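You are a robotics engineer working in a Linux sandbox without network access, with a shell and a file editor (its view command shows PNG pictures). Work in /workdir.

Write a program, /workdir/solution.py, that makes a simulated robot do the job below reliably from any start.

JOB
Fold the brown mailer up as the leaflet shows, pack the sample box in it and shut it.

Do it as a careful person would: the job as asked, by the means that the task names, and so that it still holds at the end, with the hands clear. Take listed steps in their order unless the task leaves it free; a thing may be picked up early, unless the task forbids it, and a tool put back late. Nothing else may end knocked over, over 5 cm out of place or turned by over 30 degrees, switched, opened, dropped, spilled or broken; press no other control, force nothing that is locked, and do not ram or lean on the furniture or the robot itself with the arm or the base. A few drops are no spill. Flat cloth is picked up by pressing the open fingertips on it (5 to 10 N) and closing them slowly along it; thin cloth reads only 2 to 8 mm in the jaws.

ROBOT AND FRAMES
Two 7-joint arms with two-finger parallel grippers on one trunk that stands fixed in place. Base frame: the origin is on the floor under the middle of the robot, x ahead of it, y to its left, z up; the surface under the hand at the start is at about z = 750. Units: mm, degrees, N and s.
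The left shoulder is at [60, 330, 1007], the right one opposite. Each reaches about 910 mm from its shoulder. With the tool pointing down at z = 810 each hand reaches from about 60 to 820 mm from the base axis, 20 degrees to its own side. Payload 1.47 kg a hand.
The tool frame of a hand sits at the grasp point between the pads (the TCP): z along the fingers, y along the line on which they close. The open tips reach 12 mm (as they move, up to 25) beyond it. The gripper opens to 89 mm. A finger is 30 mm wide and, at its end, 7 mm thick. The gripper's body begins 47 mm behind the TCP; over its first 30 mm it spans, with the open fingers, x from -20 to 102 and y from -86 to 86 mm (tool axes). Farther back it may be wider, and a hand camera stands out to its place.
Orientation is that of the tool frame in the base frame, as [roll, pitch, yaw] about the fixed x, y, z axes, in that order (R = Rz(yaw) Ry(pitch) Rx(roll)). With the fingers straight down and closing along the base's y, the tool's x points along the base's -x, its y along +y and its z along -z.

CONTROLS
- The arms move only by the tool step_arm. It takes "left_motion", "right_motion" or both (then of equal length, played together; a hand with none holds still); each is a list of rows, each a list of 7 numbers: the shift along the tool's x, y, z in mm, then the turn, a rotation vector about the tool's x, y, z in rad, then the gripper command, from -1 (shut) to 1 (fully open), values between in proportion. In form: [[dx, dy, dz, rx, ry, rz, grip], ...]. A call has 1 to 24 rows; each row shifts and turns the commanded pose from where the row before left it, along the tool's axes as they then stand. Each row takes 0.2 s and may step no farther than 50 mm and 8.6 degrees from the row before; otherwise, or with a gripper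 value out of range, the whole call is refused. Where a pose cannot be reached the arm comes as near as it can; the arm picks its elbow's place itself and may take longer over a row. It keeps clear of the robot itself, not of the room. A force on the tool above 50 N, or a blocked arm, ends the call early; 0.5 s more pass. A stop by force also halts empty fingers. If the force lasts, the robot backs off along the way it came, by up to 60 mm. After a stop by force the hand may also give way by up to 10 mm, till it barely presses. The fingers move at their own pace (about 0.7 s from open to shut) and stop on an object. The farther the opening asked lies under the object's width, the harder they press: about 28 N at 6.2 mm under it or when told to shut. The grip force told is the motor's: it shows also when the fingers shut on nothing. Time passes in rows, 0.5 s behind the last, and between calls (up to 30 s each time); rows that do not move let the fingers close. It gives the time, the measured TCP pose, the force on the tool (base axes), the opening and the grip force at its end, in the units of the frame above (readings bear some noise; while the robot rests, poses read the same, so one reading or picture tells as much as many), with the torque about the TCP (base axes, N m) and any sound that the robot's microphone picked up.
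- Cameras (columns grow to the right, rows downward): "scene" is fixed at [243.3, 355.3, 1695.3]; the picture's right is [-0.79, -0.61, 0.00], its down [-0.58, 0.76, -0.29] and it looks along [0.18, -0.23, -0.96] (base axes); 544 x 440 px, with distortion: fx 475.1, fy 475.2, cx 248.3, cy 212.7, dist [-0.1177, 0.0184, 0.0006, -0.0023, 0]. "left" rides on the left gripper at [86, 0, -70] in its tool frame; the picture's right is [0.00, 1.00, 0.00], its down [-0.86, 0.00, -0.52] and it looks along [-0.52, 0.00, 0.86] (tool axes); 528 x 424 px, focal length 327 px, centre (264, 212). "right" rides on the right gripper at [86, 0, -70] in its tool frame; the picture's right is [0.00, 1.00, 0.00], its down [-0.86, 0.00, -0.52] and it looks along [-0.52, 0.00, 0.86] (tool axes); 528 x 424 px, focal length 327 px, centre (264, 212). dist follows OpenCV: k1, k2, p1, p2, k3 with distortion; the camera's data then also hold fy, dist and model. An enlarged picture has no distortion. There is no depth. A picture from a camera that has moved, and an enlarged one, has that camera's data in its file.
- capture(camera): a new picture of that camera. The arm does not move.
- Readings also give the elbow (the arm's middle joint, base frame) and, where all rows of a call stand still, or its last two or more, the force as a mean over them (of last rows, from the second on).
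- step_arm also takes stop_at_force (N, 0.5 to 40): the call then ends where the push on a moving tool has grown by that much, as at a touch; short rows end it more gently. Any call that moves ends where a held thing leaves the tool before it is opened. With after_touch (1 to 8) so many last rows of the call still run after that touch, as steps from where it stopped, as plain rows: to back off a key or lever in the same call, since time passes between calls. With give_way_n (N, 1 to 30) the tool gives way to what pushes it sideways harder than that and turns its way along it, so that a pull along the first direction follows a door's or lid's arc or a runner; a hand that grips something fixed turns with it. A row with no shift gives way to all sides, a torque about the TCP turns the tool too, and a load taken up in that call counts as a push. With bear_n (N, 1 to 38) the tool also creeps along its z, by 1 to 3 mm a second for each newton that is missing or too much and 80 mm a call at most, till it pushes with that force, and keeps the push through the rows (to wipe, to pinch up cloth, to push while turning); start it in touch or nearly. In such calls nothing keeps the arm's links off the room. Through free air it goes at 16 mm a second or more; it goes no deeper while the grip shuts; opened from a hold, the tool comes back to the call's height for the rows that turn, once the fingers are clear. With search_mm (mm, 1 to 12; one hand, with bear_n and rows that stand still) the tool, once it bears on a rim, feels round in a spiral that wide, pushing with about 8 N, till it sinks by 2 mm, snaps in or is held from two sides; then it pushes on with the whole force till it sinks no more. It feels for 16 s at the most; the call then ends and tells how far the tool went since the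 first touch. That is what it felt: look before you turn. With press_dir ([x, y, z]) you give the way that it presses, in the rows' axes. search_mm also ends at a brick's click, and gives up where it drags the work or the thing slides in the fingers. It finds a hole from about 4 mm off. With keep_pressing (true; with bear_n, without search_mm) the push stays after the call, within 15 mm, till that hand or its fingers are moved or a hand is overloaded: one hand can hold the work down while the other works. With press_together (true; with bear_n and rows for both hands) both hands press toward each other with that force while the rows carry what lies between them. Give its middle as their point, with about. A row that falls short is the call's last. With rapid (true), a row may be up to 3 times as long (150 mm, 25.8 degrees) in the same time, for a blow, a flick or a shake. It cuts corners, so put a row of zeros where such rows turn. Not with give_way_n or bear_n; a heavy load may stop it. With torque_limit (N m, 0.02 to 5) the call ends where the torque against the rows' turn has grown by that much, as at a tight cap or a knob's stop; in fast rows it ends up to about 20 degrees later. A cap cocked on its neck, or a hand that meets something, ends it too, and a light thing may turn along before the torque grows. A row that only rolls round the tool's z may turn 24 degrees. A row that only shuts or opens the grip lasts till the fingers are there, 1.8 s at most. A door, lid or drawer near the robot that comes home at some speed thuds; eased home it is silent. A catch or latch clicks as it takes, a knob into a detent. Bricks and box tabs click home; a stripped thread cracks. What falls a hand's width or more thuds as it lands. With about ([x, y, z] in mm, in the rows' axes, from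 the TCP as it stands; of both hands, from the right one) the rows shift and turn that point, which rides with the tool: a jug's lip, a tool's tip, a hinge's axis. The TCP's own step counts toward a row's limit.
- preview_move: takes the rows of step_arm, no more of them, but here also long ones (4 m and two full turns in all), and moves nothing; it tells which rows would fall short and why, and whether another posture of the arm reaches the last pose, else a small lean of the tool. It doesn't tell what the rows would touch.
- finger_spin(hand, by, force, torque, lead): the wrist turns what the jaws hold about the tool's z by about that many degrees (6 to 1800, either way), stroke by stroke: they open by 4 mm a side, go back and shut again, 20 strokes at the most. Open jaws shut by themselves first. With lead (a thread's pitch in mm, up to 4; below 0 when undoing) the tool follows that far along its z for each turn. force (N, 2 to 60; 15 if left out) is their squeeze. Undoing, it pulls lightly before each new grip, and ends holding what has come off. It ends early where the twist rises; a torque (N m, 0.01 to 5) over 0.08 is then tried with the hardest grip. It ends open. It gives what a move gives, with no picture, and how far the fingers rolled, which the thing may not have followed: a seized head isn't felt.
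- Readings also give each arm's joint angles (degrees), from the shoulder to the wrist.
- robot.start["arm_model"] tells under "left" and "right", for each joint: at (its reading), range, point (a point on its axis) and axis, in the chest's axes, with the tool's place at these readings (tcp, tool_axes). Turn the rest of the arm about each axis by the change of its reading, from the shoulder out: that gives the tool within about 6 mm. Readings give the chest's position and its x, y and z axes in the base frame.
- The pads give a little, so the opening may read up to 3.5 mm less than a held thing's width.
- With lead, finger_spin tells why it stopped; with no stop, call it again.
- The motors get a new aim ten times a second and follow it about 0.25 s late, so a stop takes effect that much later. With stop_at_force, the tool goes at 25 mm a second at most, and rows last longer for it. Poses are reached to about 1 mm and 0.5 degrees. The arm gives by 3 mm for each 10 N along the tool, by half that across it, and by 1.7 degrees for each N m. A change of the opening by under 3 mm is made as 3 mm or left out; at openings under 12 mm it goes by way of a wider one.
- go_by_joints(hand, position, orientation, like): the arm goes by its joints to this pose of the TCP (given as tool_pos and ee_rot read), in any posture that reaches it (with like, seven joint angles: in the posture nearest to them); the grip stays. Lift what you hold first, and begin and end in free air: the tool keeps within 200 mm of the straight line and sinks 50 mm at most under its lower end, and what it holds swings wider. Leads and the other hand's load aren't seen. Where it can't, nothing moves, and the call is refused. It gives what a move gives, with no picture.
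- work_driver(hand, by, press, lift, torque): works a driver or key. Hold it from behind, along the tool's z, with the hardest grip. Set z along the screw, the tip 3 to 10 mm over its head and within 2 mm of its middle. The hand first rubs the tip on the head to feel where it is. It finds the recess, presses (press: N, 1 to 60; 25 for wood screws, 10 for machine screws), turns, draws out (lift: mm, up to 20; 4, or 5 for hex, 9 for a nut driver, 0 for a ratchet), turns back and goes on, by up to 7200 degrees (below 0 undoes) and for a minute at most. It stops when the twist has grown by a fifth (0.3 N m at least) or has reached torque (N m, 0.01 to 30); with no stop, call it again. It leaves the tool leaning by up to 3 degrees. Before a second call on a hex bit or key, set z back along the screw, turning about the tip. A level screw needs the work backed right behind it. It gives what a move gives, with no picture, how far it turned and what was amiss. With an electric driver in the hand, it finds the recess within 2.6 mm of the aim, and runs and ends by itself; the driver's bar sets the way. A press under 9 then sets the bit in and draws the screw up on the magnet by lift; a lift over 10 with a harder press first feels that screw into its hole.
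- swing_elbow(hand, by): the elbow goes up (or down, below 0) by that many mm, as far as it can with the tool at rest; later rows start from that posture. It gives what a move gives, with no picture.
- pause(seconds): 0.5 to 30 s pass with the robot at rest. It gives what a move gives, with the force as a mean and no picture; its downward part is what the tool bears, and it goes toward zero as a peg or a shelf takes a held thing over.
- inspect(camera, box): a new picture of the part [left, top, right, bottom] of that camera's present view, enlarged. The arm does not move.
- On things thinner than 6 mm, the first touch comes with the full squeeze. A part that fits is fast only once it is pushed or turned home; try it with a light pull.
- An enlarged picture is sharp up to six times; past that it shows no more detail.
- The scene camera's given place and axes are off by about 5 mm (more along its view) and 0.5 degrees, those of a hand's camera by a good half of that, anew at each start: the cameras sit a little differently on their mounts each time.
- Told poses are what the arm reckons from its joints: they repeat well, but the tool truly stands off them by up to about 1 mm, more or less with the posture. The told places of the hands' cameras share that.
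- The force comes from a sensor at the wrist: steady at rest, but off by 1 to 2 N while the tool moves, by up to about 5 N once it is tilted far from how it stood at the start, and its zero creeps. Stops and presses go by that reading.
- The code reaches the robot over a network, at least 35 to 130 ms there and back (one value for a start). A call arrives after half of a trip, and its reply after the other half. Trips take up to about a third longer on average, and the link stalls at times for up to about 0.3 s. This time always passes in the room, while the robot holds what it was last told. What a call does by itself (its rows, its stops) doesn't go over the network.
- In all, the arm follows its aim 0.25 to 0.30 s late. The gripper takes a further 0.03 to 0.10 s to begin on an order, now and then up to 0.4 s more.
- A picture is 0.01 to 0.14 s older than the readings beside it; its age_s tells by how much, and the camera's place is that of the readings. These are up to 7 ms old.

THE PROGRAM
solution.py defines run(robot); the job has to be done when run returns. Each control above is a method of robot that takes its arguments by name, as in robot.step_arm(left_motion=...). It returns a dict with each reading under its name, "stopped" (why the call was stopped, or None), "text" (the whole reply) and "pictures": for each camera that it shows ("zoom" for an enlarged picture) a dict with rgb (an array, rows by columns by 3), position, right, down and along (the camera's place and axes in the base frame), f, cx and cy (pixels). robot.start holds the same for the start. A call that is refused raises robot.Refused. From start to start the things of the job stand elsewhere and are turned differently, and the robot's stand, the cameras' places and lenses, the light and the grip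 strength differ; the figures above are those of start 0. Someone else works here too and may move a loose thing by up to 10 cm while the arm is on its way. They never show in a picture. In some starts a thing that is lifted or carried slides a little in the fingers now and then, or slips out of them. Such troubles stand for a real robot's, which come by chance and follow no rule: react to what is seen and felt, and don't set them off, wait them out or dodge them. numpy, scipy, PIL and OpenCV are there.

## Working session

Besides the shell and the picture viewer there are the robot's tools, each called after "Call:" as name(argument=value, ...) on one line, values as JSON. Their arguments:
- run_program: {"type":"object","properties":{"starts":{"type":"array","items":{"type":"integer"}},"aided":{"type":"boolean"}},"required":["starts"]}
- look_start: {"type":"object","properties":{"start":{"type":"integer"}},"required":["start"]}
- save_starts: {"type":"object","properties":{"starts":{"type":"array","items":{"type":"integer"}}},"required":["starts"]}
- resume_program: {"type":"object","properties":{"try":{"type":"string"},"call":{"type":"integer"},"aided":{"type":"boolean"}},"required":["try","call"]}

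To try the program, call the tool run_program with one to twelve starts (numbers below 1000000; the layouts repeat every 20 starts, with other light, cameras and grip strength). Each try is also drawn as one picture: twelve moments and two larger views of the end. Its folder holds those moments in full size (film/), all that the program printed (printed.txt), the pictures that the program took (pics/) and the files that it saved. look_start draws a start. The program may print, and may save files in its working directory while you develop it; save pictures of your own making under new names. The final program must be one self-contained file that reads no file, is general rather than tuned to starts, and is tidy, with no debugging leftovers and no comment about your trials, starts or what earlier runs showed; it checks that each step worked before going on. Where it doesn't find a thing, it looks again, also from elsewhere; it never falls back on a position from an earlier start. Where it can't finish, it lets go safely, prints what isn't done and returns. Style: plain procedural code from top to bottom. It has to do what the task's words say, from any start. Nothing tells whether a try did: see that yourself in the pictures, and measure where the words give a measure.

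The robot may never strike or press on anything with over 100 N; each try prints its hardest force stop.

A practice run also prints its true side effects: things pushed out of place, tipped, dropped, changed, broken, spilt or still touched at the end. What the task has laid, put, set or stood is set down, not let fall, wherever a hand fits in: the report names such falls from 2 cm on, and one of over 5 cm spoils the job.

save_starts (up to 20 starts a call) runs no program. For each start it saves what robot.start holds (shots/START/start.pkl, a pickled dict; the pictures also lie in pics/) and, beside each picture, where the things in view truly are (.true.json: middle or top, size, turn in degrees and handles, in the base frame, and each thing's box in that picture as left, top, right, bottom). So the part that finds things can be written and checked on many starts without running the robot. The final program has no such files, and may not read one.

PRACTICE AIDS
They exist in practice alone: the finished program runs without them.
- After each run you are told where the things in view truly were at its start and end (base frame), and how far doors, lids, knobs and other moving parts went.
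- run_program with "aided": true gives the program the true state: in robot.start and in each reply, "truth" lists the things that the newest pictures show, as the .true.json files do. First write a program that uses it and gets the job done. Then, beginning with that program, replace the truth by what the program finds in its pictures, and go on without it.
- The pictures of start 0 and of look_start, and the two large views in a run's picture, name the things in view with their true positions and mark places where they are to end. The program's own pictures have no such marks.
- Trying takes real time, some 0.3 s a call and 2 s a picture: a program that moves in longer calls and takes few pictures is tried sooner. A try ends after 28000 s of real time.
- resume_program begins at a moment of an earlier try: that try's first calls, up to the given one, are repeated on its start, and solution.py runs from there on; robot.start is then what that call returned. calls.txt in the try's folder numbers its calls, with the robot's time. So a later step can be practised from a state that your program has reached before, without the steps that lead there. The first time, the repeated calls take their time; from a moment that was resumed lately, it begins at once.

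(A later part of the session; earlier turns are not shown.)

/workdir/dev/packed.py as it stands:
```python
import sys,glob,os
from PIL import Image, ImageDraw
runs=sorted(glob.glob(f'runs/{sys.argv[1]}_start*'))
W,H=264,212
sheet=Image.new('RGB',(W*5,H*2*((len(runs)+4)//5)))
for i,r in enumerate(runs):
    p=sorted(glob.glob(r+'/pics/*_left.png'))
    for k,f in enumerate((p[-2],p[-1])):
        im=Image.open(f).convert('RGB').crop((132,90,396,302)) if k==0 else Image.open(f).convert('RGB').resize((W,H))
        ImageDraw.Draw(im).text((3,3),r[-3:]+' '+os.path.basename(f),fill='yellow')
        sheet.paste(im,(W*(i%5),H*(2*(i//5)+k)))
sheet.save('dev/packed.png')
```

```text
truly, at the end (base frame, mm): brown mailer left wall top middle [440.0, 91.0, 805.0], turned to 89.5 degrees (shut 90.0, open 0.0); brown mailer right wall top middle [446.0, -100.0, 805.0], turned to 88.7 degrees (shut 90.0, open 0.0); brown mailer left outer wall middle [440.0, 94.0, 778.0], turned to 89.5 degrees (shut 90.0, open 0.0); brown mailer left lid wing middle [440.0, 80.0, 783.0], turned to 97.2 degrees (shut 90.0, open 0.0); brown mailer left inner wall middle [440.0, 87.0, 779.0], turned to 89.7 degrees (shut 90.0, open 0.0); brown mailer right outer wall middle [446.0, -103.0, 778.0], turned to 89.5 degrees (shut 90.0, open 0.0); brown mailer right lid wing middle [446.0, -89.0, 783.0], turned to 96.8 degrees (shut 90.0, open 0.0); brown mailer right inner wall middle [446.0, -96.0, 779.0], turned to 90.5 degrees (shut 90.0, open 0.0); brown mailer lid middle [444.0, -4.0, 802.0], turned to 91.2 degrees (shut 90.0, open 0.0); brown mailer front wall middle [386.0, -6.0, 778.0], turned to 89.3 degrees (shut 90.0, open 0.0); brown mailer tuck flap middle [389.0, -6.0, 777.0], turned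 to 88.3 degrees (shut 90.0, open 0.0); brown mailer back wall middle [499.0, -3.0, 778.0], turned to 91.2 degrees (shut 90.0, open 0.0)
truly, parts that move: brown mailer left back ear turns from 90 (shut) to 0 (open) degrees: 0 at the start, -57.7 to 160.4 on the way, 89.5 at the end; brown mailer left wall top turns from 90 (shut) to 0 (open) degrees: 0 at the start, -0.8 to 98.5 on the way, 89.5 at the end; brown mailer left inner wall turns from 90 (shut) to 0 (open) degrees: 0 at the start, 0 to 108.4 on the way, 89.7 at the end; brown mailer left outer wall turns from 90 (shut) to 0 (open) degrees: -0 at the start, -0 to 90.6 on the way, 89.5 at the end; brown mailer left lid wing turns from 90 (shut) to 0 (open) degrees: 0 at the start, 0 to 162.3 on the way, 97.2 at the end; brown mailer back wall turns from 90 (shut) to 0 (open) degrees: -0 at the start, -0 to 155.7 on the way, 91.2 at the end; brown mailer left front ear turns from 90 (shut) to 0 (open) degrees: -0 at the start, -66.1 to 164.7 on the way, 89.5 at the end; brown mailer lid turns from 90 (shut) to 0 (open) degrees: -0 at the start, -62.7 to 91.2 on the way, 91.2 at the end
Trouble: the sample box is not in the fingers
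Trouble: the sample box is not in the fingers
The mailer is folded, packed and shut.

start 156: the program ran to its end; ended at 1623 s after 715 calls; force stops 0; side effects: none; picture: runs/102_start156/film.png
truly, at the start (base frame, mm): brown mailer middle [513.0, 147.0, 751.0], turned 154.0 degrees; sample box middle [508.0, -210.0, 763.0], turned 102.0 degrees; brown mailer inside top [511.0, 144.0, 753.0], turned 154.0 degrees; brown mailer right outer wall middle [401.0, 203.0, 751.0], turned to -0.0 degrees (shut 90.0, open 0.0); brown mailer right wall top middle [374.0, 216.0, 751.0], turned to 0.0 degrees (shut 90.0, open 0.0); brown mailer right inner wall middle [348.0, 229.0, 751.0], turned to 0.0 degrees (shut 90.0, open 0.0); brown mailer right front ear middle [442.0, 273.0, 751.0], turned to -0.0 degrees (shut 90.0, open 0.0); brown mailer right back ear middle [369.0, 127.0, 751.0], turned to 0.0 degrees (shut 90.0, open 0.0); brown mailer front wall middle [550.0, 221.0, 751.0], turned to 0.0 degrees (shut 90.0, open 0.0); brown mailer tuck flap middle [405.0, -70.0, 751.0], turned to -0.0 degrees (shut 90.0, open 0.0); brown mailer back wall middle [476.0, 73.0, 751.0], turned to -0.0 degrees (shut 90.0, open 0.0); brown mailer right lid wing middle [344.0, 46.0, 751.0], turned to 0.0 degrees (shut 90.0, open 0.0); brown mailer left lid wing middle [535.0, -49.0, 751.0], turned to 0.0 degrees (shut 90.0, open 0.0); brown mailer lid middle [440.0, 0.0, 751.0], turned to -0.0 degrees (shut 90.0, open 0.0); brown mailer left front ear middle [656.0, 167.0, 751.0], turned to -0.0 degrees (shut 90.0, open 0.0); brown mailer left outer wall middle [625.0, 92.0, 751.0], turned to -0.0 degrees (shut 90.0, open 0.0)
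truly, at the end (base frame, mm): brown mailer right wall top middle [439.0, -97.0, 805.0], turned to 89.3 degrees (shut 90.0, open 0.0); brown mailer left wall top middle [443.0, 94.0, 805.0], turned to 87.2 degrees (shut 90.0, open 0.0); brown mailer right outer wall middle [438.0, -100.0, 778.0], turned to 89.5 degrees (shut 90.0, open 0.0); brown mailer right lid wing middle [439.0, -87.0, 783.0], turned to 95.3 degrees (shut 90.0, open 0.0); brown mailer left outer wall middle [443.0, 97.0, 778.0], turned to 89.5 degrees (shut 90.0, open 0.0); brown mailer left lid wing middle [443.0, 84.0, 783.0], turned to 96.0 degrees (shut 90.0, open 0.0); brown mailer right inner wall middle [439.0, -93.0, 779.0], turned to 90.0 degrees (shut 90.0, open 0.0); brown mailer left inner wall middle [443.0, 90.0, 779.0], turned to 92.0 degrees (shut 90.0, open 0.0); brown mailer lid middle [441.0, -1.0, 802.0], turned to 91.3 degrees (shut 90.0, open 0.0); brown mailer front wall middle [384.0, 0.0, 778.0], turned to 89.3 degrees (shut 90.0, open 0.0); brown mailer tuck flap middle [387.0, 0.0, 777.0], turned to 88.2 degrees (shut 90.0, open 0.0); brown mailer back wall middle [497.0, -3.0, 778.0], turned to 91.2 degrees (shut 90.0, open 0.0)
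truly, parts that move: brown mailer right outer wall turns from 90 (shut) to 0 (open) degrees: -0 at the start, -0 to 90.7 on the way, 89.5 at the end; brown mailer right wall top turns from 90 (shut) to 0 (open) degrees: 0 at the start, -0.8 to 98.8 on the way, 89.3 at the end; brown mailer right inner wall turns from 90 (shut) to 0 (open) degrees: 0 at the start, 0 to 107 on the way, 90 at the end; brown mailer right front ear turns from 90 (shut) to 0 (open) degrees: -0 at the start, -59.6 to 164 on the way, 89.9 at the end; brown mailer right back ear turns from 90 (shut) to 0 (open) degrees: 0 at the start, -62.1 to 158.9 on the way, 89.8 at the end; brown mailer front wall turns from 90 (shut) to 0 (open) degrees: 0 at the start, 0 to 154.9 on the way, 89.3 at the end; brown mailer tuck flap turns from 90 (shut) to 0 (open) degrees: -0 at the start, -0.4 to 112.6 on the way, 88.2 at the end; brown mailer back wall turns from 90 (shut) to 0 (open) degrees: -0 at the start, -0 to 157.1 on the way, 91.2 at the end
The mailer is folded, packed and shut.

start 157: the program ran to its end; ended at 1604 s after 727 calls; force stops 0; side effects: none; picture: runs/102_start157/film.png
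truly, at the start (base frame, mm): brown mailer middle [570.0, 117.0, 751.0], turned -44.0 degrees; sample box middle [572.0, -208.0, 763.0], turned -152.0 degrees; brown mailer inside top [572.0, 120.0, 753.0], turned -44.0 degrees; brown mailer left wall top middle [459.0, 225.0, 751.0], turned to 0.0 degrees (shut 90.0, open 0.0); brown mailer left inner wall middle [438.0, 246.0, 751.0], turned to 0.0 degrees (shut 90.0, open 0.0); brown mailer left front ear middle [427.0, 142.0, 751.0], turned to -0.0 degrees (shut 90.0, open 0.0); brown mailer left outer wall middle [480.0, 204.0, 751.0], turned to -0.0 degrees (shut 90.0, open 0.0); brown mailer left back ear middle [541.0, 259.0, 751.0], turned to 0.0 degrees (shut 90.0, open 0.0); brown mailer right front ear middle [598.0, -25.0, 751.0], turned to -0.0 degrees (shut 90.0, open 0.0); brown mailer front wall middle [512.0, 58.0, 751.0], turned to 0.0 degrees (shut 90.0, open 0.0); brown mailer back wall middle [628.0, 177.0, 751.0], turned to -0.0 degrees (shut 90.0, open 0.0); brown mailer left lid wing middle [609.0, 310.0, 751.0], turned to 0.0 degrees (shut 90.0, open 0.0); brown mailer right outer wall middle [659.0, 30.0, 751.0], turned to -0.0 degrees (shut 90.0, open 0.0); brown mailer right wall top middle [681.0, 9.0, 751.0], turned to 0.0 degrees (shut 90.0, open 0.0); brown mailer right inner wall middle [702.0, -11.0, 751.0], turned to 0.0 degrees (shut 90.0, open 0.0); brown mailer lid middle [684.0, 235.0, 751.0], turned to -0.0 degrees (shut 90.0, open 0.0)
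truly, at the end (base frame, mm): brown mailer left wall top middle [486.0, 96.0, 805.0], turned to 88.5 degrees (shut 90.0, open 0.0); brown mailer right wall top middle [489.0, -94.0, 805.0], turned to 89.2 degrees (shut 90.0, open 0.0); brown mailer left outer wall middle [486.0, 100.0, 778.0], turned to 89.5 degrees (shut 90.0, open 0.0); brown mailer left lid wing middle [486.0, 86.0, 783.0], turned to 97.1 degrees (shut 90.0, open 0.0); brown mailer right outer wall middle [489.0, -98.0, 778.0], turned to 89.5 degrees (shut 90.0, open 0.0); brown mailer right lid wing middle [489.0, -84.0, 783.0], turned to 97.2 degrees (shut 90.0, open 0.0); brown mailer left inner wall middle [486.0, 92.0, 779.0], turned to 90.7 degrees (shut 90.0, open 0.0); brown mailer right inner wall middle [489.0, -90.0, 779.0], turned to 90.1 degrees (shut 90.0, open 0.0); brown mailer lid middle [488.0, 1.0, 802.0], turned to 91.3 degrees (shut 90.0, open 0.0); brown mailer front wall middle [431.0, 0.0, 778.0], turned to 89.3 degrees (shut 90.0, open 0.0); brown mailer tuck flap middle [434.0, 0.0, 777.0], turned to 88.2 degrees (shut 90.0, open 0.0); brown mailer back wall middle [544.0, 2.0, 778.0], turned to 91.1 degrees (shut 90.0, open 0.0)
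truly, parts that move: brown mailer left wall top turns from 90 (shut) to 0 (open) degrees: 0 at the start, -0.8 to 98.7 on the way, 88.5 at the end; brown mailer left inner wall turns from 90 (shut) to 0 (open) degrees: 0 at the start, 0 to 109.6 on the way, 90.7 at the end; brown mailer left front ear turns from 90 (shut) to 0 (open) degrees: -0 at the start, -57.1 to 161.7 on the way, 89.5 at the end; brown mailer left outer wall turns from 90 (shut) to 0 (open) degrees: -0 at the start, -0 to 90.5 on the way, 89.5 at the end; brown mailer left back ear turns from 90 (shut) to 0 (open) degrees: 0 at the start, -70 to 161.5 on the way, 89.5 at the end; brown mailer right front ear turns from 90 (shut) to 0 (open) degrees: -0 at the start, -57.1 to 162.2 on the way, 89.5 at the end; brown mailer front wall turns from 90 (shut) to 0 (open) degrees: 0 at the start, 0 to 154.9 on the way, 89.3 at the end; brown mailer back wall turns from 90 (shut) to 0 (open) degrees: -0 at the start, -0 to 159.6 on the way, 91.1 at the end
The mailer is folded, packed and shut.

start 158: the program ran to its end; ended at 1596 s after 707 calls; force stops 0; side effects: none; picture: runs/102_start158/film.png
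truly, at the start (base frame, mm): brown mailer middle [593.0, 237.0, 751.0], turned -26.0 degrees; sample box middle [523.0, -159.0, 763.0], turned -91.0 degrees; brown mailer inside top [595.0, 241.0, 753.0], turned -26.0 degrees; brown mailer left back ear middle [523.0, 364.0, 751.0], turned to 0.0 degrees (shut 90.0, open 0.0); brown mailer left lid wing middle [572.0, 433.0, 751.0], turned to 0.0 degrees (shut 90.0, open 0.0); brown mailer left wall top middle [455.0, 306.0, 751.0], turned to 0.0 degrees (shut 90.0, open 0.0); brown mailer left inner wall middle [428.0, 319.0, 751.0], turned to 0.0 degrees (shut 90.0, open 0.0); brown mailer left outer wall middle [481.0, 293.0, 751.0], turned to -0.0 degrees (shut 90.0, open 0.0); brown mailer front wall middle [557.0, 163.0, 751.0], turned to 0.0 degrees (shut 90.0, open 0.0); brown mailer back wall middle [630.0, 312.0, 751.0], turned to -0.0 degrees (shut 90.0, open 0.0); brown mailer lid middle [667.0, 384.0, 751.0], turned to -0.0 degrees (shut 90.0, open 0.0); brown mailer right front ear middle [664.0, 111.0, 751.0], turned to -0.0 degrees (shut 90.0, open 0.0); brown mailer left front ear middle [450.0, 217.0, 751.0], turned to -0.0 degrees (shut 90.0, open 0.0); brown mailer tuck flap middle [701.0, 454.0, 751.0], turned to -0.0 degrees (shut 90.0, open 0.0); brown mailer right lid wing middle [762.0, 338.0, 751.0], turned to 0.0 degrees (shut 90.0, open 0.0); brown mailer right outer wall middle [705.0, 182.0, 751.0], turned to -0.0 degrees (shut 90.0, open 0.0)
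truly, at the end (base frame, mm): brown mailer left wall top middle [476.0, 96.0, 805.0], turned to 87.8 degrees (shut 90.0, open 0.0); brown mailer right wall top middle [495.0, -94.0, 805.0], turned to 87.5 degrees (shut 90.0, open 0.0); brown mailer left outer wall middle [476.0, 99.0, 778.0], turned to 89.5 degrees (shut 90.0, open 0.0); brown mailer left lid wing middle [477.0, 87.0, 783.0], turned to 93.1 degrees (shut 90.0, open 0.0); brown mailer right lid wing middle [494.0, -83.0, 783.0], turned to 97.5 degrees (shut 90.0, open 0.0); brown mailer right outer wall middle [495.0, -97.0, 778.0], turned to 89.5 degrees (shut 90.0, open 0.0); brown mailer left inner wall middle [476.0, 92.0, 779.0], turned to 91.4 degrees (shut 90.0, open 0.0); brown mailer right inner wall middle [494.0, -90.0, 779.0], turned to 91.7 degrees (shut 90.0, open 0.0); brown mailer lid middle [486.0, 1.0, 802.0], turned to 91.3 degrees (shut 90.0, open 0.0); brown mailer front wall middle [429.0, -4.0, 778.0], turned to 89.3 degrees (shut 90.0, open 0.0); brown mailer tuck flap middle [432.0, -4.0, 777.0], turned to 88.2 degrees (shut 90.0, open 0.0); brown mailer back wall middle [541.0, 7.0, 778.0], turned to 91.1 degrees (shut 90.0, open 0.0)
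truly, parts that move: brown mailer left back ear turns from 90 (shut) to 0 (open) degrees: 0 at the start, -63.6 to 155.6 on the way, 89.5 at the end; brown mailer left lid wing turns from 90 (shut) to 0 (open) degrees: 0 at the start, 0 to 156 on the way, 93.1 at the end; brown mailer left wall top turns from 90 (shut) to 0 (open) degrees: 0 at the start, -0.8 to 98.6 on the way, 87.8 at the end; brown mailer left inner wall turns from 90 (shut) to 0 (open) degrees: 0 at the start, 0 to 109 on the way, 91.4 at the end; brown mailer left outer wall turns from 90 (shut) to 0 (open) degrees: -0 at the start, -0 to 90.5 on the way, 89.5 at the end; brown mailer front wall turns from 90 (shut) to 0 (open) degrees: 0 at the start, 0 to 156.7 on the way, 89.3 at the end; brown mailer back wall turns from 90 (shut) to 0 (open) degrees: -0 at the start, -0 to 157.6 on the way, 91.1 at the end; brown mailer lid turns from 90 (shut) to 0 (open) degrees: -0 at the start, -62.9 to 91.3 on the way, 91.3 at the end
The mailer is folded, packed and shut.

start 159: the program ran to its end; ended at 1564 s after 726 calls; force stops 0; side effects: none; picture: runs/102_start159/film.png
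truly, at the start (base frame, mm): brown mailer middle [460.0, 231.0, 751.0], turned -9.0 degrees; sample box middle [445.0, -5.0, 763.0], turned -178.0 degrees; brown mailer inside top [461.0, 235.0, 753.0], turned -9.0 degrees; brown mailer left back ear middle [354.0, 330.0, 751.0], turned to 0.0 degrees (shut 90.0, open 0.0); brown mailer right front ear middle [566.0, 132.0, 751.0], turned to -0.0 degrees (shut 90.0, open 0.0); brown mailer left lid wing middle [380.0, 411.0, 751.0], turned to 0.0 degrees (shut 90.0, open 0.0); brown mailer back wall middle [473.0, 314.0, 751.0], turned to -0.0 degrees (shut 90.0, open 0.0); brown mailer left outer wall middle [337.0, 250.0, 751.0], turned to -0.0 degrees (shut 90.0, open 0.0); brown mailer front wall middle [447.0, 150.0, 751.0], turned to 0.0 degrees (shut 90.0, open 0.0); brown mailer lid middle [485.0, 394.0, 751.0], turned to -0.0 degrees (shut 90.0, open 0.0); brown mailer left wall top middle [307.0, 255.0, 751.0], turned to 0.0 degrees (shut 90.0, open 0.0); brown mailer left inner wall middle [278.0, 259.0, 751.0], turned to 0.0 degrees (shut 90.0, open 0.0); brown mailer tuck flap middle [497.0, 471.0, 751.0], turned to -0.0 degrees (shut 90.0, open 0.0); brown mailer left front ear middle [329.0, 169.0, 751.0], turned to -0.0 degrees (shut 90.0, open 0.0); brown mailer right outer wall middle [584.0, 212.0, 751.0], turned to -0.0 degrees (shut 90.0, open 0.0); brown mailer right wall top middle [613.0, 208.0, 751.0], turned to 0.0 degrees (shut 90.0, open 0.0)
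truly, at the end (base frame, mm): brown mailer left wall top middle [422.0, 94.0, 805.0], turned to 89.3 degrees (shut 90.0, open 0.0); brown mailer right wall top middle [440.0, -96.0, 805.0], turned to 87.9 degrees (shut 90.0, open 0.0); brown mailer left outer wall middle [422.0, 97.0, 778.0], turned to 89.5 degrees (shut 90.0, open 0.0); brown mailer left lid wing middle [423.0, 84.0, 783.0], turned to 94.9 degrees (shut 90.0, open 0.0); brown mailer right lid wing middle [439.0, -85.0, 783.0], turned to 98.0 degrees (shut 90.0, open 0.0); brown mailer right outer wall middle [440.0, -99.0, 778.0], turned to 89.5 degrees (shut 90.0, open 0.0); brown mailer left inner wall middle [423.0, 90.0, 779.0], turned to 89.9 degrees (shut 90.0, open 0.0); brown mailer right inner wall middle [440.0, -92.0, 779.0], turned to 91.3 degrees (shut 90.0, open 0.0); brown mailer lid middle [432.0, -1.0, 802.0], turned to 91.3 degrees (shut 90.0, open 0.0); brown mailer front wall middle [375.0, -6.0, 778.0], turned to 89.4 degrees (shut 90.0, open 0.0); brown mailer tuck flap middle [378.0, -6.0, 777.0], turned to 88.2 degrees (shut 90.0, open 0.0); brown mailer back wall middle [487.0, 4.0, 778.0], turned to 91.1 degrees (shut 90.0, open 0.0)
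truly, parts that move: brown mailer left back ear turns from 90 (shut) to 0 (open) degrees: 0 at the start, -61.7 to 159.2 on the way, 89.5 at the end; brown mailer right front ear turns from 90 (shut) to 0 (open) degrees: -0 at the start, -64.7 to 161.3 on the way, 89.5 at the end; brown mailer left lid wing turns from 90 (shut) to 0 (open) degrees: 0 at the start, 0 to 159 on the way, 94.9 at the end; brown mailer back wall turns from 90 (shut) to 0 (open) degrees: -0 at the start, -0 to 156.9 on the way, 91.1 at the end; brown mailer left outer wall turns from 90 (shut) to 0 (open) degrees: -0 at the start, -0 to 90.6 on the way, 89.5 at the end; brown mailer front wall turns from 90 (shut) to 0 (open) degrees: 0 at the start, 0 to 156.7 on the way, 89.4 at the end; brown mailer lid turns from 90 (shut) to 0 (open) degrees: -0 at the start, -63 to 91.3 on the way, 91.3 at the end; brown mailer left wall top turns from 90 (shut) to 0 (open) degrees: 0 at the start, -0.8 to 98.5 on the way, 89.3 at the end
Trouble: a finger came down on the sample box
The mailer is folded, packed and shut.
```

```bash
cd /workdir; python dev/packed.py 102; for s in 155 159; do ls runs/102_start$s/pics | grep png | sed 's/.png//' | tr '\n' ' '; echo; done
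```

```text
000_left 000_right 000_scene 009_left 010_right 015_left 016_right 021_right 038_left 039_right 044_left 045_right 050_right 064_left 065_right 069_left 070_right 076_right 095_left 096_right 100_left 101_right 106_left 107_right 154_left 155_right 194_left 195_right 202_left 205_left 209_left 213_right 217_right 220_right 263_left 264_right 288_left 289_right 303_left 304_right 340_left 341_right 375_left 376_right 416_left 417_right 455_left 456_right 487_left 488_right 533_left 534_right 578_left 579_right 620_left 621_right 657_left 658_right 686_left 687_right 715_left 716_right 745_left 746_right 752_left 753_right 757_right 777_left 778_right 822_left 823_right 
000_left 000_right 000_scene 010_left 011_right 015_left 016_right 022_right 042_left 043_right 047_left 048_right 053_left 054_right 103_left 104_right 144_left 145_right 152_left 155_left 158_left 163_right 166_right 169_right 212_left 213_right 237_left 238_right 252_left 253_right 293_left 294_right 328_left 329_right 368_left 369_right 406_left 407_right 438_left 439_right 482_left 483_right 522_left 523_right 560_left 561_right 596_left 597_right 625_left 626_right 654_left 655_right 684_left 685_right 691_left 692_right 696_right 706_left 707_right 713_left 714_right 718_right 739_left 740_right 784_left 785_right 
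```

View /workdir/dev/packed.png

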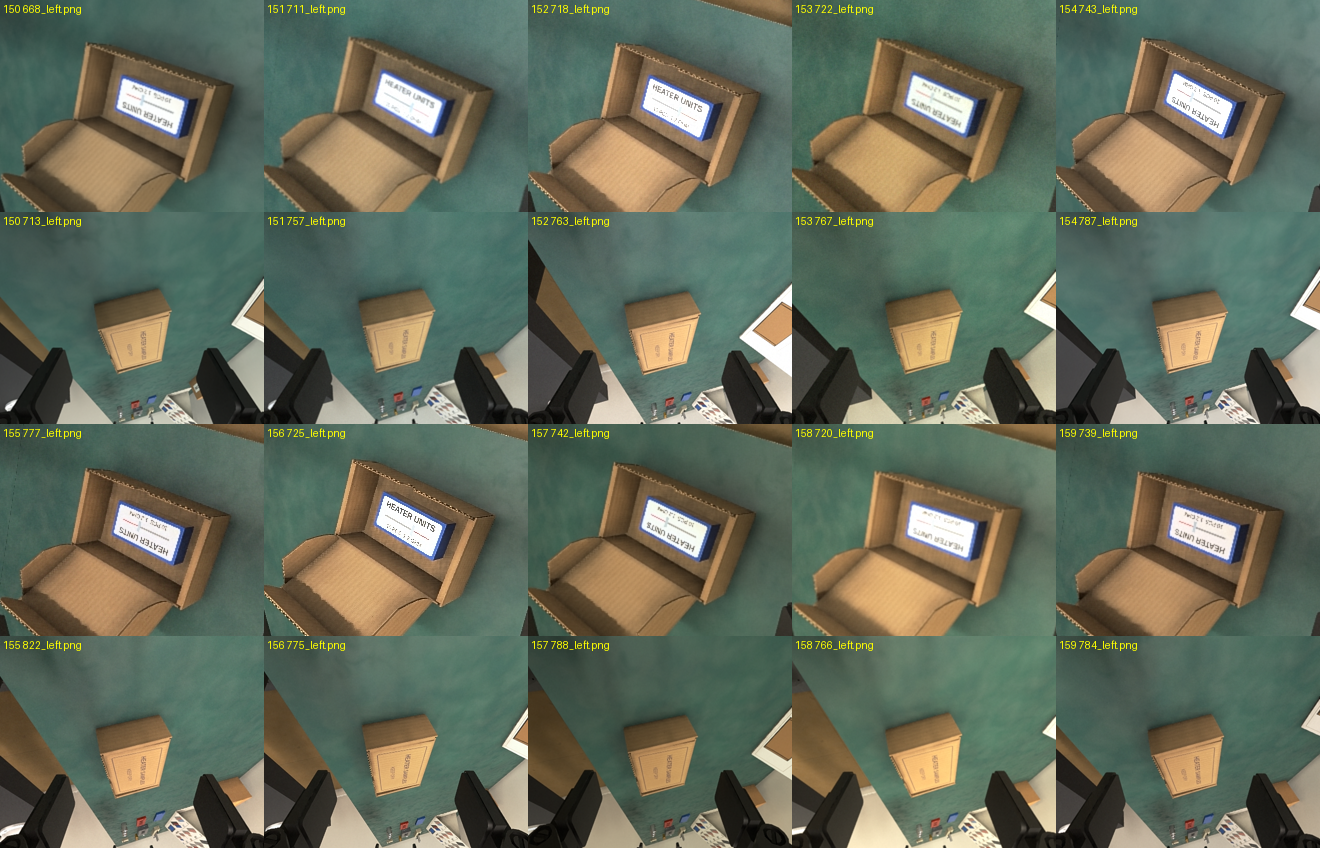

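```bash
cd /workdir && python - <<'EOF'
from PIL import Image, ImageDraw
N=[('155','010_right'),('155','039_right'),('155','065_right'),('155','096_right'),('159','692_right'),('159','696_right'),('159','714_right'),('159','718_right')]
S=Image.new('RGB',(264*4,212*2))
for i,(s,n) in enumerate(N):
    im=Image.open(f'runs/102_start{s}/pics/{n}.png').convert('RGB').resize((264,212)); ImageDraw.Draw(im).text((3,3),s+' '+n,fill='yellow'); S.paste(im,(264*(i%4),212*(i//4)))
S.save('dev/t.png')
EOF
```

```text
(no output)
```

View /workdir/dev/t.png

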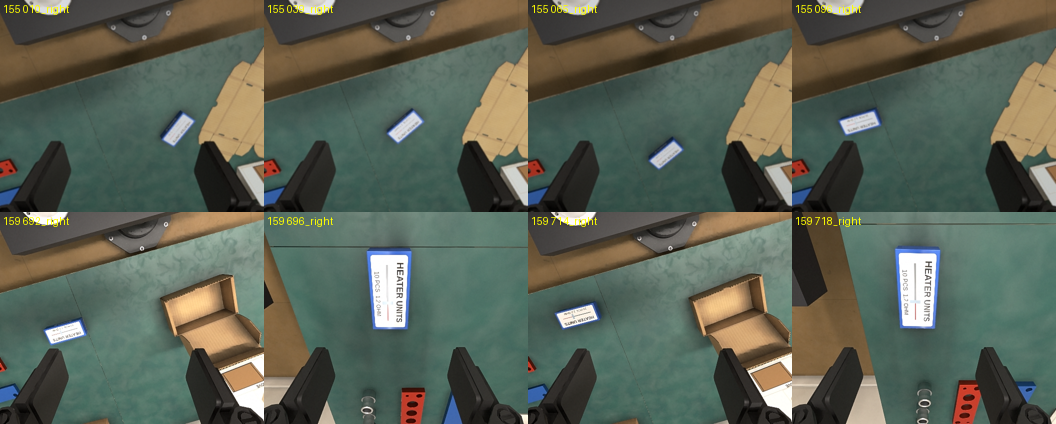

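Call:
run_program(starts=[160,161,162,163,164,165,166,167,168,169])

```text
start 160: the program ran to its end; ended at 1480 s after 681 calls; force stops 1, the hardest at 50 N; side effects: none; picture: runs/103_start160/film.png
truly, at the start (base frame, mm): brown mailer middle [398.0, 281.0, 751.0], turned -93.0 degrees; sample box middle [438.0, -57.0, 763.0], turned -109.0 degrees; brown mailer inside top [402.0, 281.0, 753.0], turned -93.0 degrees; brown mailer left inner wall middle [408.0, 465.0, 751.0], turned to 0.0 degrees (shut 90.0, open 0.0); brown mailer left wall top middle [406.0, 436.0, 751.0], turned to 0.0 degrees (shut 90.0, open 0.0); brown mailer left outer wall middle [405.0, 406.0, 751.0], turned to -0.0 degrees (shut 90.0, open 0.0); brown mailer left back ear middle [486.0, 396.0, 751.0], turned to 0.0 degrees (shut 90.0, open 0.0); brown mailer left front ear middle [323.0, 405.0, 751.0], turned to -0.0 degrees (shut 90.0, open 0.0); brown mailer left lid wing middle [569.0, 379.0, 751.0], turned to 0.0 degrees (shut 90.0, open 0.0); brown mailer back wall middle [481.0, 277.0, 751.0], turned to -0.0 degrees (shut 90.0, open 0.0); brown mailer front wall middle [316.0, 286.0, 751.0], turned to 0.0 degrees (shut 90.0, open 0.0); brown mailer lid middle [563.0, 273.0, 751.0], turned to -0.0 degrees (shut 90.0, open 0.0); brown mailer right inner wall middle [389.0, 97.0, 751.0], turned to 0.0 degrees (shut 90.0, open 0.0); brown mailer right wall top middle [390.0, 127.0, 751.0], turned to 0.0 degrees (shut 90.0, open 0.0); brown mailer right back ear middle [474.0, 157.0, 751.0], turned to 0.0 degrees (shut 90.0, open 0.0); brown mailer right outer wall middle [392.0, 156.0, 751.0], turned to -0.0 degrees (shut 90.0, open 0.0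)
truly, at the end (base frame, mm): brown mailer middle [398.0, -1.0, 751.0], turned -90.0 degrees; brown mailer left wall top middle [398.0, 94.0, 805.0], turned to 88.8 degrees (shut 90.0, open 0.0); brown mailer right wall top middle [399.0, -97.0, 805.0], turned to 88.4 degrees (shut 90.0, open 0.0); brown mailer left outer wall middle [398.0, 97.0, 778.0], turned to 89.5 degrees (shut 90.0, open 0.0); brown mailer left lid wing middle [398.0, 83.0, 783.0], turned to 97.8 degrees (shut 90.0, open 0.0); brown mailer right outer wall middle [399.0, -100.0, 778.0], turned to 89.5 degrees (shut 90.0, open 0.0); brown mailer right lid wing middle [398.0, -86.0, 783.0], turned to 96.4 degrees (shut 90.0, open 0.0); brown mailer left inner wall middle [398.0, 90.0, 779.0], turned to 90.5 degrees (shut 90.0, open 0.0); brown mailer right inner wall middle [399.0, -93.0, 779.0], turned to 90.8 degrees (shut 90.0, open 0.0); brown mailer lid middle [399.0, -1.0, 802.0], turned to 91.2 degrees (shut 90.0, open 0.0); brown mailer front wall middle [341.0, -1.0, 778.0], turned to 89.3 degrees (shut 90.0, open 0.0); brown mailer tuck flap middle [344.0, -1.0, 777.0], turned to 88.3 degrees (shut 90.0, open 0.0); brown mailer back wall middle [454.0, -1.0, 778.0], turned to 91.2 degrees (shut 90.0, open 0.0)
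truly, parts that move: brown mailer left inner wall turns from 90 (shut) to 0 (open) degrees: 0 at the start, 0 to 108.7 on the way, 90.5 at the end; brown mailer left wall top turns from 90 (shut) to 0 (open) degrees: 0 at the start, -0.8 to 98.6 on the way, 88.8 at the end; brown mailer left outer wall turns from 90 (shut) to 0 (open) degrees: -0 at the start, -0 to 90.5 on the way, 89.5 at the end; brown mailer left back ear turns from 90 (shut) to 0 (open) degrees: 0 at the start, -57.1 to 162.5 on the way, 89.5 at the end; brown mailer left front ear turns from 90 (shut) to 0 (open) degrees: -0 at the start, -60.3 to 160.4 on the way, 89.5 at the end; brown mailer left lid wing turns from 90 (shut) to 0 (open) degrees: 0 at the start, 0 to 164.3 on the way, 97.8 at the end; brown mailer back wall turns from 90 (shut) to 0 (open) degrees: -0 at the start, -0 to 155.5 on the way, 91.2 at the end; brown mailer front wall turns from 90 (shut) to 0 (open) degrees: 0 at the start, 0 to 155.5 on the way, 89.3 at the end
The mailer is folded, packed and shut.

start 161: the program ran to its end; ended at 1527 s after 692 calls; force stops 0; side effects: none; picture: runs/103_start161/film.png
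truly, at the start (base frame, mm): brown mailer middle [370.0, 182.0, 751.0], turned -87.0 degrees; sample box middle [372.0, -116.0, 763.0], turned 73.0 degrees; brown mailer inside top [374.0, 183.0, 753.0], turned -87.0 degrees; brown mailer right back ear middle [458.0, 67.0, 751.0], turned to 0.0 degrees (shut 90.0, open 0.0); brown mailer right inner wall middle [380.0, -2.0, 751.0], turned to 0.0 degrees (shut 90.0, open 0.0); brown mailer right lid wing middle [541.0, 85.0, 751.0], turned to 0.0 degrees (shut 90.0, open 0.0); brown mailer right wall top middle [378.0, 28.0, 751.0], turned to 0.0 degrees (shut 90.0, open 0.0); brown mailer right outer wall middle [377.0, 58.0, 751.0], turned to -0.0 degrees (shut 90.0, open 0.0); brown mailer left inner wall middle [361.0, 366.0, 751.0], turned to 0.0 degrees (shut 90.0, open 0.0); brown mailer left wall top middle [362.0, 337.0, 751.0], turned to 0.0 degrees (shut 90.0, open 0.0); brown mailer left back ear middle [446.0, 306.0, 751.0], turned to 0.0 degrees (shut 90.0, open 0.0); brown mailer left outer wall middle [364.0, 307.0, 751.0], turned to -0.0 degrees (shut 90.0, open 0.0); brown mailer right front ear middle [295.0, 59.0, 751.0], turned to -0.0 degrees (shut 90.0, open 0.0); brown mailer left lid wing middle [530.0, 297.0, 751.0], turned to 0.0 degrees (shut 90.0, open 0.0); brown mailer back wall middle [453.0, 187.0, 751.0], turned to -0.0 degrees (shut 90.0, open 0.0); brown mailer lid middle [534.0, 191.0, 751.0], turned to -0.0 degrees (shut 90.0, open 0.0)
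truly, at the end (base frame, mm): brown mailer right wall top middle [430.0, -98.0, 805.0], turned to 88.6 degrees (shut 90.0, open 0.0); brown mailer left wall top middle [422.0, 93.0, 805.0], turned to 88.7 degrees (shut 90.0, open 0.0); brown mailer right lid wing middle [429.0, -87.0, 783.0], turned to 97.0 degrees (shut 90.0, open 0.0); brown mailer right outer wall middle [430.0, -101.0, 778.0], turned to 89.5 degrees (shut 90.0, open 0.0); brown mailer left outer wall middle [422.0, 96.0, 778.0], turned to 89.5 degrees (shut 90.0, open 0.0); brown mailer left lid wing middle [422.0, 82.0, 783.0], turned to 95.4 degrees (shut 90.0, open 0.0); brown mailer right inner wall middle [430.0, -94.0, 779.0], turned to 90.6 degrees (shut 90.0, open 0.0); brown mailer left inner wall middle [422.0, 89.0, 779.0], turned to 90.5 degrees (shut 90.0, open 0.0); brown mailer lid middle [426.0, -3.0, 802.0], turned to 91.3 degrees (shut 90.0, open 0.0); brown mailer front wall middle [369.0, -5.0, 778.0], turned to 89.3 degrees (shut 90.0, open 0.0); brown mailer tuck flap middle [372.0, -5.0, 777.0], turned to 88.2 degrees (shut 90.0, open 0.0); brown mailer back wall middle [482.0, 0.0, 778.0], turned to 91.2 degrees (shut 90.0, open 0.0)
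truly, parts that move: brown mailer right back ear turns from 90 (shut) to 0 (open) degrees: 0 at the start, -64.9 to 160.9 on the way, 89.5 at the end; brown mailer right inner wall turns from 90 (shut) to 0 (open) degrees: 0 at the start, 0 to 108.7 on the way, 90.6 at the end; brown mailer right lid wing turns from 90 (shut) to 0 (open) degrees: 0 at the start, 0 to 161.9 on the way, 97 at the end; brown mailer right wall top turns from 90 (shut) to 0 (open) degrees: 0 at the start, -0.8 to 98.4 on the way, 88.6 at the end; brown mailer right outer wall turns from 90 (shut) to 0 (open) degrees: -0 at the start, -0 to 90.6 on the way, 89.5 at the end; brown mailer left inner wall turns from 90 (shut) to 0 (open) degrees: 0 at the start, 0 to 108.7 on the way, 90.5 at the end; brown mailer left wall top turns from 90 (shut) to 0 (open) degrees: 0 at the start, -0.8 to 98.6 on the way, 88.7 at the end; brown mailer left back ear turns from 90 (shut) to 0 (open) degrees: 0 at the start, -64.9 to 158.3 on the way, 89.5 at the end
The mailer is folded, packed and shut.

start 162: the program ran to its end; ended at 1521 s after 700 calls; force stops 0; side effects: none; picture: runs/103_start162/film.png
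truly, at the start (base frame, mm): brown mailer middle [349.0, 30.0, 751.0], turned -91.0 degrees; sample box middle [508.0, -224.0, 763.0], turned 160.0 degrees; brown mailer inside top [353.0, 30.0, 753.0], turned -91.0 degrees; brown mailer left back ear middle [432.0, 149.0, 751.0], turned to 0.0 degrees (shut 90.0, open 0.0); brown mailer left lid wing middle [516.0, 134.0, 751.0], turned to 0.0 degrees (shut 90.0, open 0.0); brown mailer back wall middle [432.0, 29.0, 751.0], turned to -0.0 degrees (shut 90.0, open 0.0); brown mailer left outer wall middle [350.0, 155.0, 751.0], turned to -0.0 degrees (shut 90.0, open 0.0); brown mailer left wall top middle [351.0, 185.0, 751.0], turned to 0.0 degrees (shut 90.0, open 0.0); brown mailer lid middle [514.0, 28.0, 751.0], turned to -0.0 degrees (shut 90.0, open 0.0); brown mailer left inner wall middle [351.0, 214.0, 751.0], turned to 0.0 degrees (shut 90.0, open 0.0); brown mailer right lid wing middle [514.0, -78.0, 751.0], turned to 0.0 degrees (shut 90.0, open 0.0); brown mailer right back ear middle [430.0, -91.0, 751.0], turned to 0.0 degrees (shut 90.0, open 0.0); brown mailer tuck flap middle [591.0, 27.0, 751.0], turned to -0.0 degrees (shut 90.0, open 0.0); brown mailer left front ear middle [268.0, 150.0, 751.0], turned to -0.0 degrees (shut 90.0, open 0.0); brown mailer right inner wall middle [347.0, -155.0, 751.0], turned to 0.0 degrees (shut 90.0, open 0.0); brown mailer front wall middle [266.0, 30.0, 751.0], turned to 0.0 degrees (shut 90.0, open 0.0)
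truly, at the end (base frame, mm): brown mailer right wall top middle [393.0, -98.0, 805.0], turned to 88.2 degrees (shut 90.0, open 0.0); brown mailer left wall top middle [391.0, 92.0, 805.0], turned to 88.7 degrees (shut 90.0, open 0.0); brown mailer right outer wall middle [393.0, -102.0, 778.0], turned to 89.5 degrees (shut 90.0, open 0.0); brown mailer left outer wall middle [391.0, 95.0, 778.0], turned to 89.5 degrees (shut 90.0, open 0.0); brown mailer right lid wing middle [393.0, -88.0, 783.0], turned to 96.6 degrees (shut 90.0, open 0.0); brown mailer left lid wing middle [391.0, 82.0, 783.0], turned to 96.4 degrees (shut 90.0, open 0.0); brown mailer right inner wall middle [393.0, -95.0, 779.0], turned to 91.0 degrees (shut 90.0, open 0.0); brown mailer left inner wall middle [391.0, 88.0, 779.0], turned to 90.5 degrees (shut 90.0, open 0.0); brown mailer lid middle [392.0, -3.0, 802.0], turned to 91.3 degrees (shut 90.0, open 0.0); brown mailer front wall middle [335.0, -4.0, 778.0], turned to 89.3 degrees (shut 90.0, open 0.0); brown mailer tuck flap middle [338.0, -4.0, 777.0], turned to 88.2 degrees (shut 90.0, open 0.0); brown mailer back wall middle [448.0, -2.0, 778.0], turned to 91.1 degrees (shut 90.0, open 0.0)
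truly, parts that move: brown mailer left back ear turns from 90 (shut) to 0 (open) degrees: 0 at the start, -60.3 to 161.3 on the way, 89.5 at the end; brown mailer left lid wing turns from 90 (shut) to 0 (open) degrees: 0 at the start, 0 to 161.6 on the way, 96.4 at the end; brown mailer back wall turns from 90 (shut) to 0 (open) degrees: -0 at the start, -0 to 156.5 on the way, 91.1 at the end; brown mailer left outer wall turns from 90 (shut) to 0 (open) degrees: -0 at the start, -0 to 90.7 on the way, 89.5 at the end; brown mailer left wall top turns from 90 (shut) to 0 (open) degrees: 0 at the start, -0.8 to 98.7 on the way, 88.7 at the end; brown mailer lid turns from 90 (shut) to 0 (open) degrees: -0 at the start, -64 to 91.3 on the way, 91.3 at the end; brown mailer left inner wall turns from 90 (shut) to 0 (open) degrees: 0 at the start, 0 to 108.2 on the way, 90.5 at the end; brown mailer right lid wing turns from 90 (shut) to 0 (open) degrees: 0 at the start, 0 to 161.5 on the way, 96.6 at the end
Trouble: a finger came down on the sample box
The mailer is folded, packed and shut.

start 163: the program ran to its end; ended at 1528 s after 673 calls; force stops 0; side effects: none; picture: runs/103_start163/film.png
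truly, at the start (base frame, mm): brown mailer middle [466.0, 36.0, 751.0], turned -64.0 degrees; sample box middle [401.0, -293.0, 763.0], turned -13.0 degrees; brown mailer inside top [469.0, 37.0, 753.0], turned -64.0 degrees; brown mailer left back ear middle [487.0, 179.0, 751.0], turned to 0.0 degrees (shut 90.0, open 0.0); brown mailer left outer wall middle [411.0, 148.0, 751.0], turned to -0.0 degrees (shut 90.0, open 0.0); brown mailer left wall top middle [398.0, 175.0, 751.0], turned to 0.0 degrees (shut 90.0, open 0.0); brown mailer left inner wall middle [386.0, 202.0, 751.0], turned to 0.0 degrees (shut 90.0, open 0.0); brown mailer left lid wing middle [569.0, 203.0, 751.0], turned to 0.0 degrees (shut 90.0, open 0.0); brown mailer back wall middle [541.0, 72.0, 751.0], turned to -0.0 degrees (shut 90.0, open 0.0); brown mailer left front ear middle [340.0, 108.0, 751.0], turned to -0.0 degrees (shut 90.0, open 0.0); brown mailer lid middle [614.0, 107.0, 751.0], turned to -0.0 degrees (shut 90.0, open 0.0); brown mailer front wall middle [391.0, 0.0, 751.0], turned to 0.0 degrees (shut 90.0, open 0.0); brown mailer tuck flap middle [684.0, 141.0, 751.0], turned to -0.0 degrees (shut 90.0, open 0.0); brown mailer right back ear middle [591.0, -37.0, 751.0], turned to 0.0 degrees (shut 90.0, open 0.0); brown mailer right front ear middle [444.0, -107.0, 751.0], turned to -0.0 degrees (shut 90.0, open 0.0); brown mailer right lid wing middle [661.0, 12.0, 751.0], turned to 0.0 degrees (shut 90.0, open 0.0)
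truly, at the end (base frame, mm): brown mailer left wall top middle [444.0, 95.0, 805.0], turned to 87.4 degrees (shut 90.0, open 0.0); brown mailer right wall top middle [447.0, -96.0, 805.0], turned to 88.0 degrees (shut 90.0, open 0.0); brown mailer left outer wall middle [444.0, 98.0, 778.0], turned to 89.5 degrees (shut 90.0, open 0.0); brown mailer left lid wing middle [444.0, 84.0, 783.0], turned to 96.5 degrees (shut 90.0, open 0.0); brown mailer right outer wall middle [447.0, -99.0, 778.0], turned to 89.5 degrees (shut 90.0, open 0.0); brown mailer right lid wing middle [447.0, -85.0, 783.0], turned to 97.2 degrees (shut 90.0, open 0.0); brown mailer left inner wall middle [444.0, 91.0, 779.0], turned to 91.8 degrees (shut 90.0, open 0.0); brown mailer right inner wall middle [447.0, -92.0, 779.0], turned to 91.2 degrees (shut 90.0, open 0.0); brown mailer lid middle [446.0, -1.0, 802.0], turned to 91.3 degrees (shut 90.0, open 0.0); brown mailer front wall middle [389.0, -1.0, 778.0], turned to 89.3 degrees (shut 90.0, open 0.0); brown mailer tuck flap middle [392.0, -1.0, 777.0], turned to 88.2 degrees (shut 90.0, open 0.0); brown mailer back wall middle [501.0, 0.0, 778.0], turned to 91.1 degrees (shut 90.0, open 0.0)
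truly, parts that move: brown mailer left back ear turns from 90 (shut) to 0 (open) degrees: 0 at the start, -58.2 to 161.7 on the way, 89.5 at the end; brown mailer left outer wall turns from 90 (shut) to 0 (open) degrees: -0 at the start, -0 to 90.6 on the way, 89.5 at the end; brown mailer left wall top turns from 90 (shut) to 0 (open) degrees: 0 at the start, -0.8 to 98.8 on the way, 87.4 at the end; brown mailer left inner wall turns from 90 (shut) to 0 (open) degrees: 0 at the start, 0 to 109.7 on the way, 91.8 at the end; brown mailer left lid wing turns from 90 (shut) to 0 (open) degrees: 0 at the start, 0 to 161.6 on the way, 96.5 at the end; brown mailer back wall turns from 90 (shut) to 0 (open) degrees: -0 at the start, -0 to 155.9 on the way, 91.1 at the end; brown mailer left front ear turns from 90 (shut) to 0 (open) degrees: -0 at the start, -55.2 to 162.6 on the way, 89.5 at the end; brown mailer lid turns from 90 (shut) to 0 (open) degrees: -0 at the start, -63.1 to 91.3 on the way, 91.3 at the end
The mailer is folded, packed and shut.

start 164: the program ran to its end; ended at 1524 s after 725 calls; force stops 0; side effects: none; picture: runs/103_start164/film.png
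truly, at the start (base frame, mm): brown mailer middle [469.0, 116.0, 751.0], turned -60.0 degrees; sample box middle [531.0, -180.0, 763.0], turned 111.0 degrees; brown mailer inside top [473.0, 118.0, 753.0], turned -60.0 degrees; brown mailer left lid wing middle [560.0, 291.0, 751.0], turned to 0.0 degrees (shut 90.0, open 0.0); brown mailer lid middle [612.0, 198.0, 751.0], turned to -0.0 degrees (shut 90.0, open 0.0); brown mailer back wall middle [542.0, 157.0, 751.0], turned to -0.0 degrees (shut 90.0, open 0.0); brown mailer left back ear middle [481.0, 261.0, 751.0], turned to 0.0 degrees (shut 90.0, open 0.0); brown mailer right front ear middle [458.0, -28.0, 751.0], turned to -0.0 degrees (shut 90.0, open 0.0); brown mailer tuck flap middle [680.0, 237.0, 751.0], turned to -0.0 degrees (shut 90.0, open 0.0); brown mailer right inner wall middle [561.0, -44.0, 751.0], turned to 0.0 degrees (shut 90.0, open 0.0); brown mailer left outer wall middle [407.0, 225.0, 751.0], turned to -0.0 degrees (shut 90.0, open 0.0); brown mailer right wall top middle [546.0, -18.0, 751.0], turned to 0.0 degrees (shut 90.0, open 0.0); brown mailer right outer wall middle [532.0, 8.0, 751.0], turned to -0.0 degrees (shut 90.0, open 0.0); brown mailer left wall top middle [392.0, 250.0, 751.0], turned to 0.0 degrees (shut 90.0, open 0.0); brown mailer right lid wing middle [666.0, 106.0, 751.0], turned to 0.0 degrees (shut 90.0, open 0.0); brown mailer left inner wall middle [378.0, 276.0, 751.0], turned to 0.0 degrees (shut 90.0, open 0.0)
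truly, at the end (base frame, mm): brown mailer left wall top middle [441.0, 95.0, 805.0], turned to 86.8 degrees (shut 90.0, open 0.0); brown mailer right wall top middle [445.0, -96.0, 805.0], turned to 86.9 degrees (shut 90.0, open 0.0); brown mailer left outer wall middle [441.0, 98.0, 778.0], turned to 89.5 degrees (shut 90.0, open 0.0); brown mailer left lid wing middle [441.0, 84.0, 783.0], turned to 96.4 degrees (shut 90.0, open 0.0); brown mailer right outer wall middle [445.0, -99.0, 778.0], turned to 89.5 degrees (shut 90.0, open 0.0); brown mailer left inner wall middle [441.0, 91.0, 779.0], turned to 92.5 degrees (shut 90.0, open 0.0); brown mailer right lid wing middle [444.0, -85.0, 783.0], turned to 97.5 degrees (shut 90.0, open 0.0); brown mailer right inner wall middle [445.0, -92.0, 779.0], turned to 92.3 degrees (shut 90.0, open 0.0); brown mailer lid middle [443.0, -1.0, 802.0], turned to 91.3 degrees (shut 90.0, open 0.0); brown mailer front wall middle [386.0, -2.0, 778.0], turned to 89.3 degrees (shut 90.0, open 0.0); brown mailer tuck flap middle [389.0, -2.0, 777.0], turned to 88.2 degrees (shut 90.0, open 0.0); brown mailer back wall middle [499.0, 1.0, 778.0], turned to 91.2 degrees (shut 90.0, open 0.0)
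truly, parts that move: brown mailer left lid wing turns from 90 (shut) to 0 (open) degrees: 0 at the start, 0 to 161.5 on the way, 96.4 at the end; brown mailer lid turns from 90 (shut) to 0 (open) degrees: -0 at the start, -63.2 to 91.3 on the way, 91.3 at the end; brown mailer back wall turns from 90 (shut) to 0 (open) degrees: -0 at the start, -0 to 156 on the way, 91.2 at the end; brown mailer left back ear turns from 90 (shut) to 0 (open) degrees: 0 at the start, -58.7 to 162.2 on the way, 89.5 at the end; brown mailer right front ear turns from 90 (shut) to 0 (open) degrees: -0 at the start, -57.9 to 162.9 on the way, 89.5 at the end; brown mailer tuck flap turns from 90 (shut) to 0 (open) degrees: -0 at the start, -0 to 113.7 on the way, 88.2 at the end; brown mailer right inner wall turns from 90 (shut) to 0 (open) degrees: 0 at the start, 0 to 109.5 on the way, 92.3 at the end; brown mailer left outer wall turns from 90 (shut) to 0 (open) degrees: -0 at the start, -0 to 90.5 on the way, 89.5 at the end
Trouble: a finger came down on the sample box
Trouble: the sample box is not in the fingers
The mailer is folded, packed and shut.

start 165: the program ran to its end; ended at 1607 s after 703 calls; force stops 0; side effects: none; picture: runs/103_start165/film.png
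truly, at the start (base frame, mm): brown mailer middle [377.0, 111.0, 751.0], turned -19.0 degrees; sample box middle [356.0, -122.0, 763.0], turned -164.0 degrees; brown mailer inside top [378.0, 114.0, 753.0], turned -19.0 degrees; brown mailer right front ear middle [464.0, -5.0, 751.0], turned to -0.0 degrees (shut 90.0, open 0.0); brown mailer front wall middle [350.0, 32.0, 751.0], turned to 0.0 degrees (shut 90.0, open 0.0); brown mailer right wall top middle [524.0, 61.0, 751.0], turned to 0.0 degrees (shut 90.0, open 0.0); brown mailer right outer wall middle [495.0, 70.0, 751.0], turned to -0.0 degrees (shut 90.0, open 0.0); brown mailer right inner wall middle [551.0, 51.0, 751.0], turned to 0.0 degrees (shut 90.0, open 0.0); brown mailer back wall middle [404.0, 189.0, 751.0], turned to -0.0 degrees (shut 90.0, open 0.0); brown mailer lid middle [430.0, 266.0, 751.0], turned to -0.0 degrees (shut 90.0, open 0.0); brown mailer left lid wing middle [330.0, 302.0, 751.0], turned to 0.0 degrees (shut 90.0, open 0.0); brown mailer left back ear middle [290.0, 226.0, 751.0], turned to 0.0 degrees (shut 90.0, open 0.0); brown mailer right lid wing middle [531.0, 233.0, 751.0], turned to 0.0 degrees (shut 90.0, open 0.0); brown mailer right back ear middle [517.0, 149.0, 751.0], turned to 0.0 degrees (shut 90.0, open 0.0); brown mailer tuck flap middle [455.0, 340.0, 751.0], turned to -0.0 degrees (shut 90.0, open 0.0); brown mailer left outer wall middle [259.0, 151.0, 751.0], turned to -0.0 degrees (shut 90.0, open 0.0)
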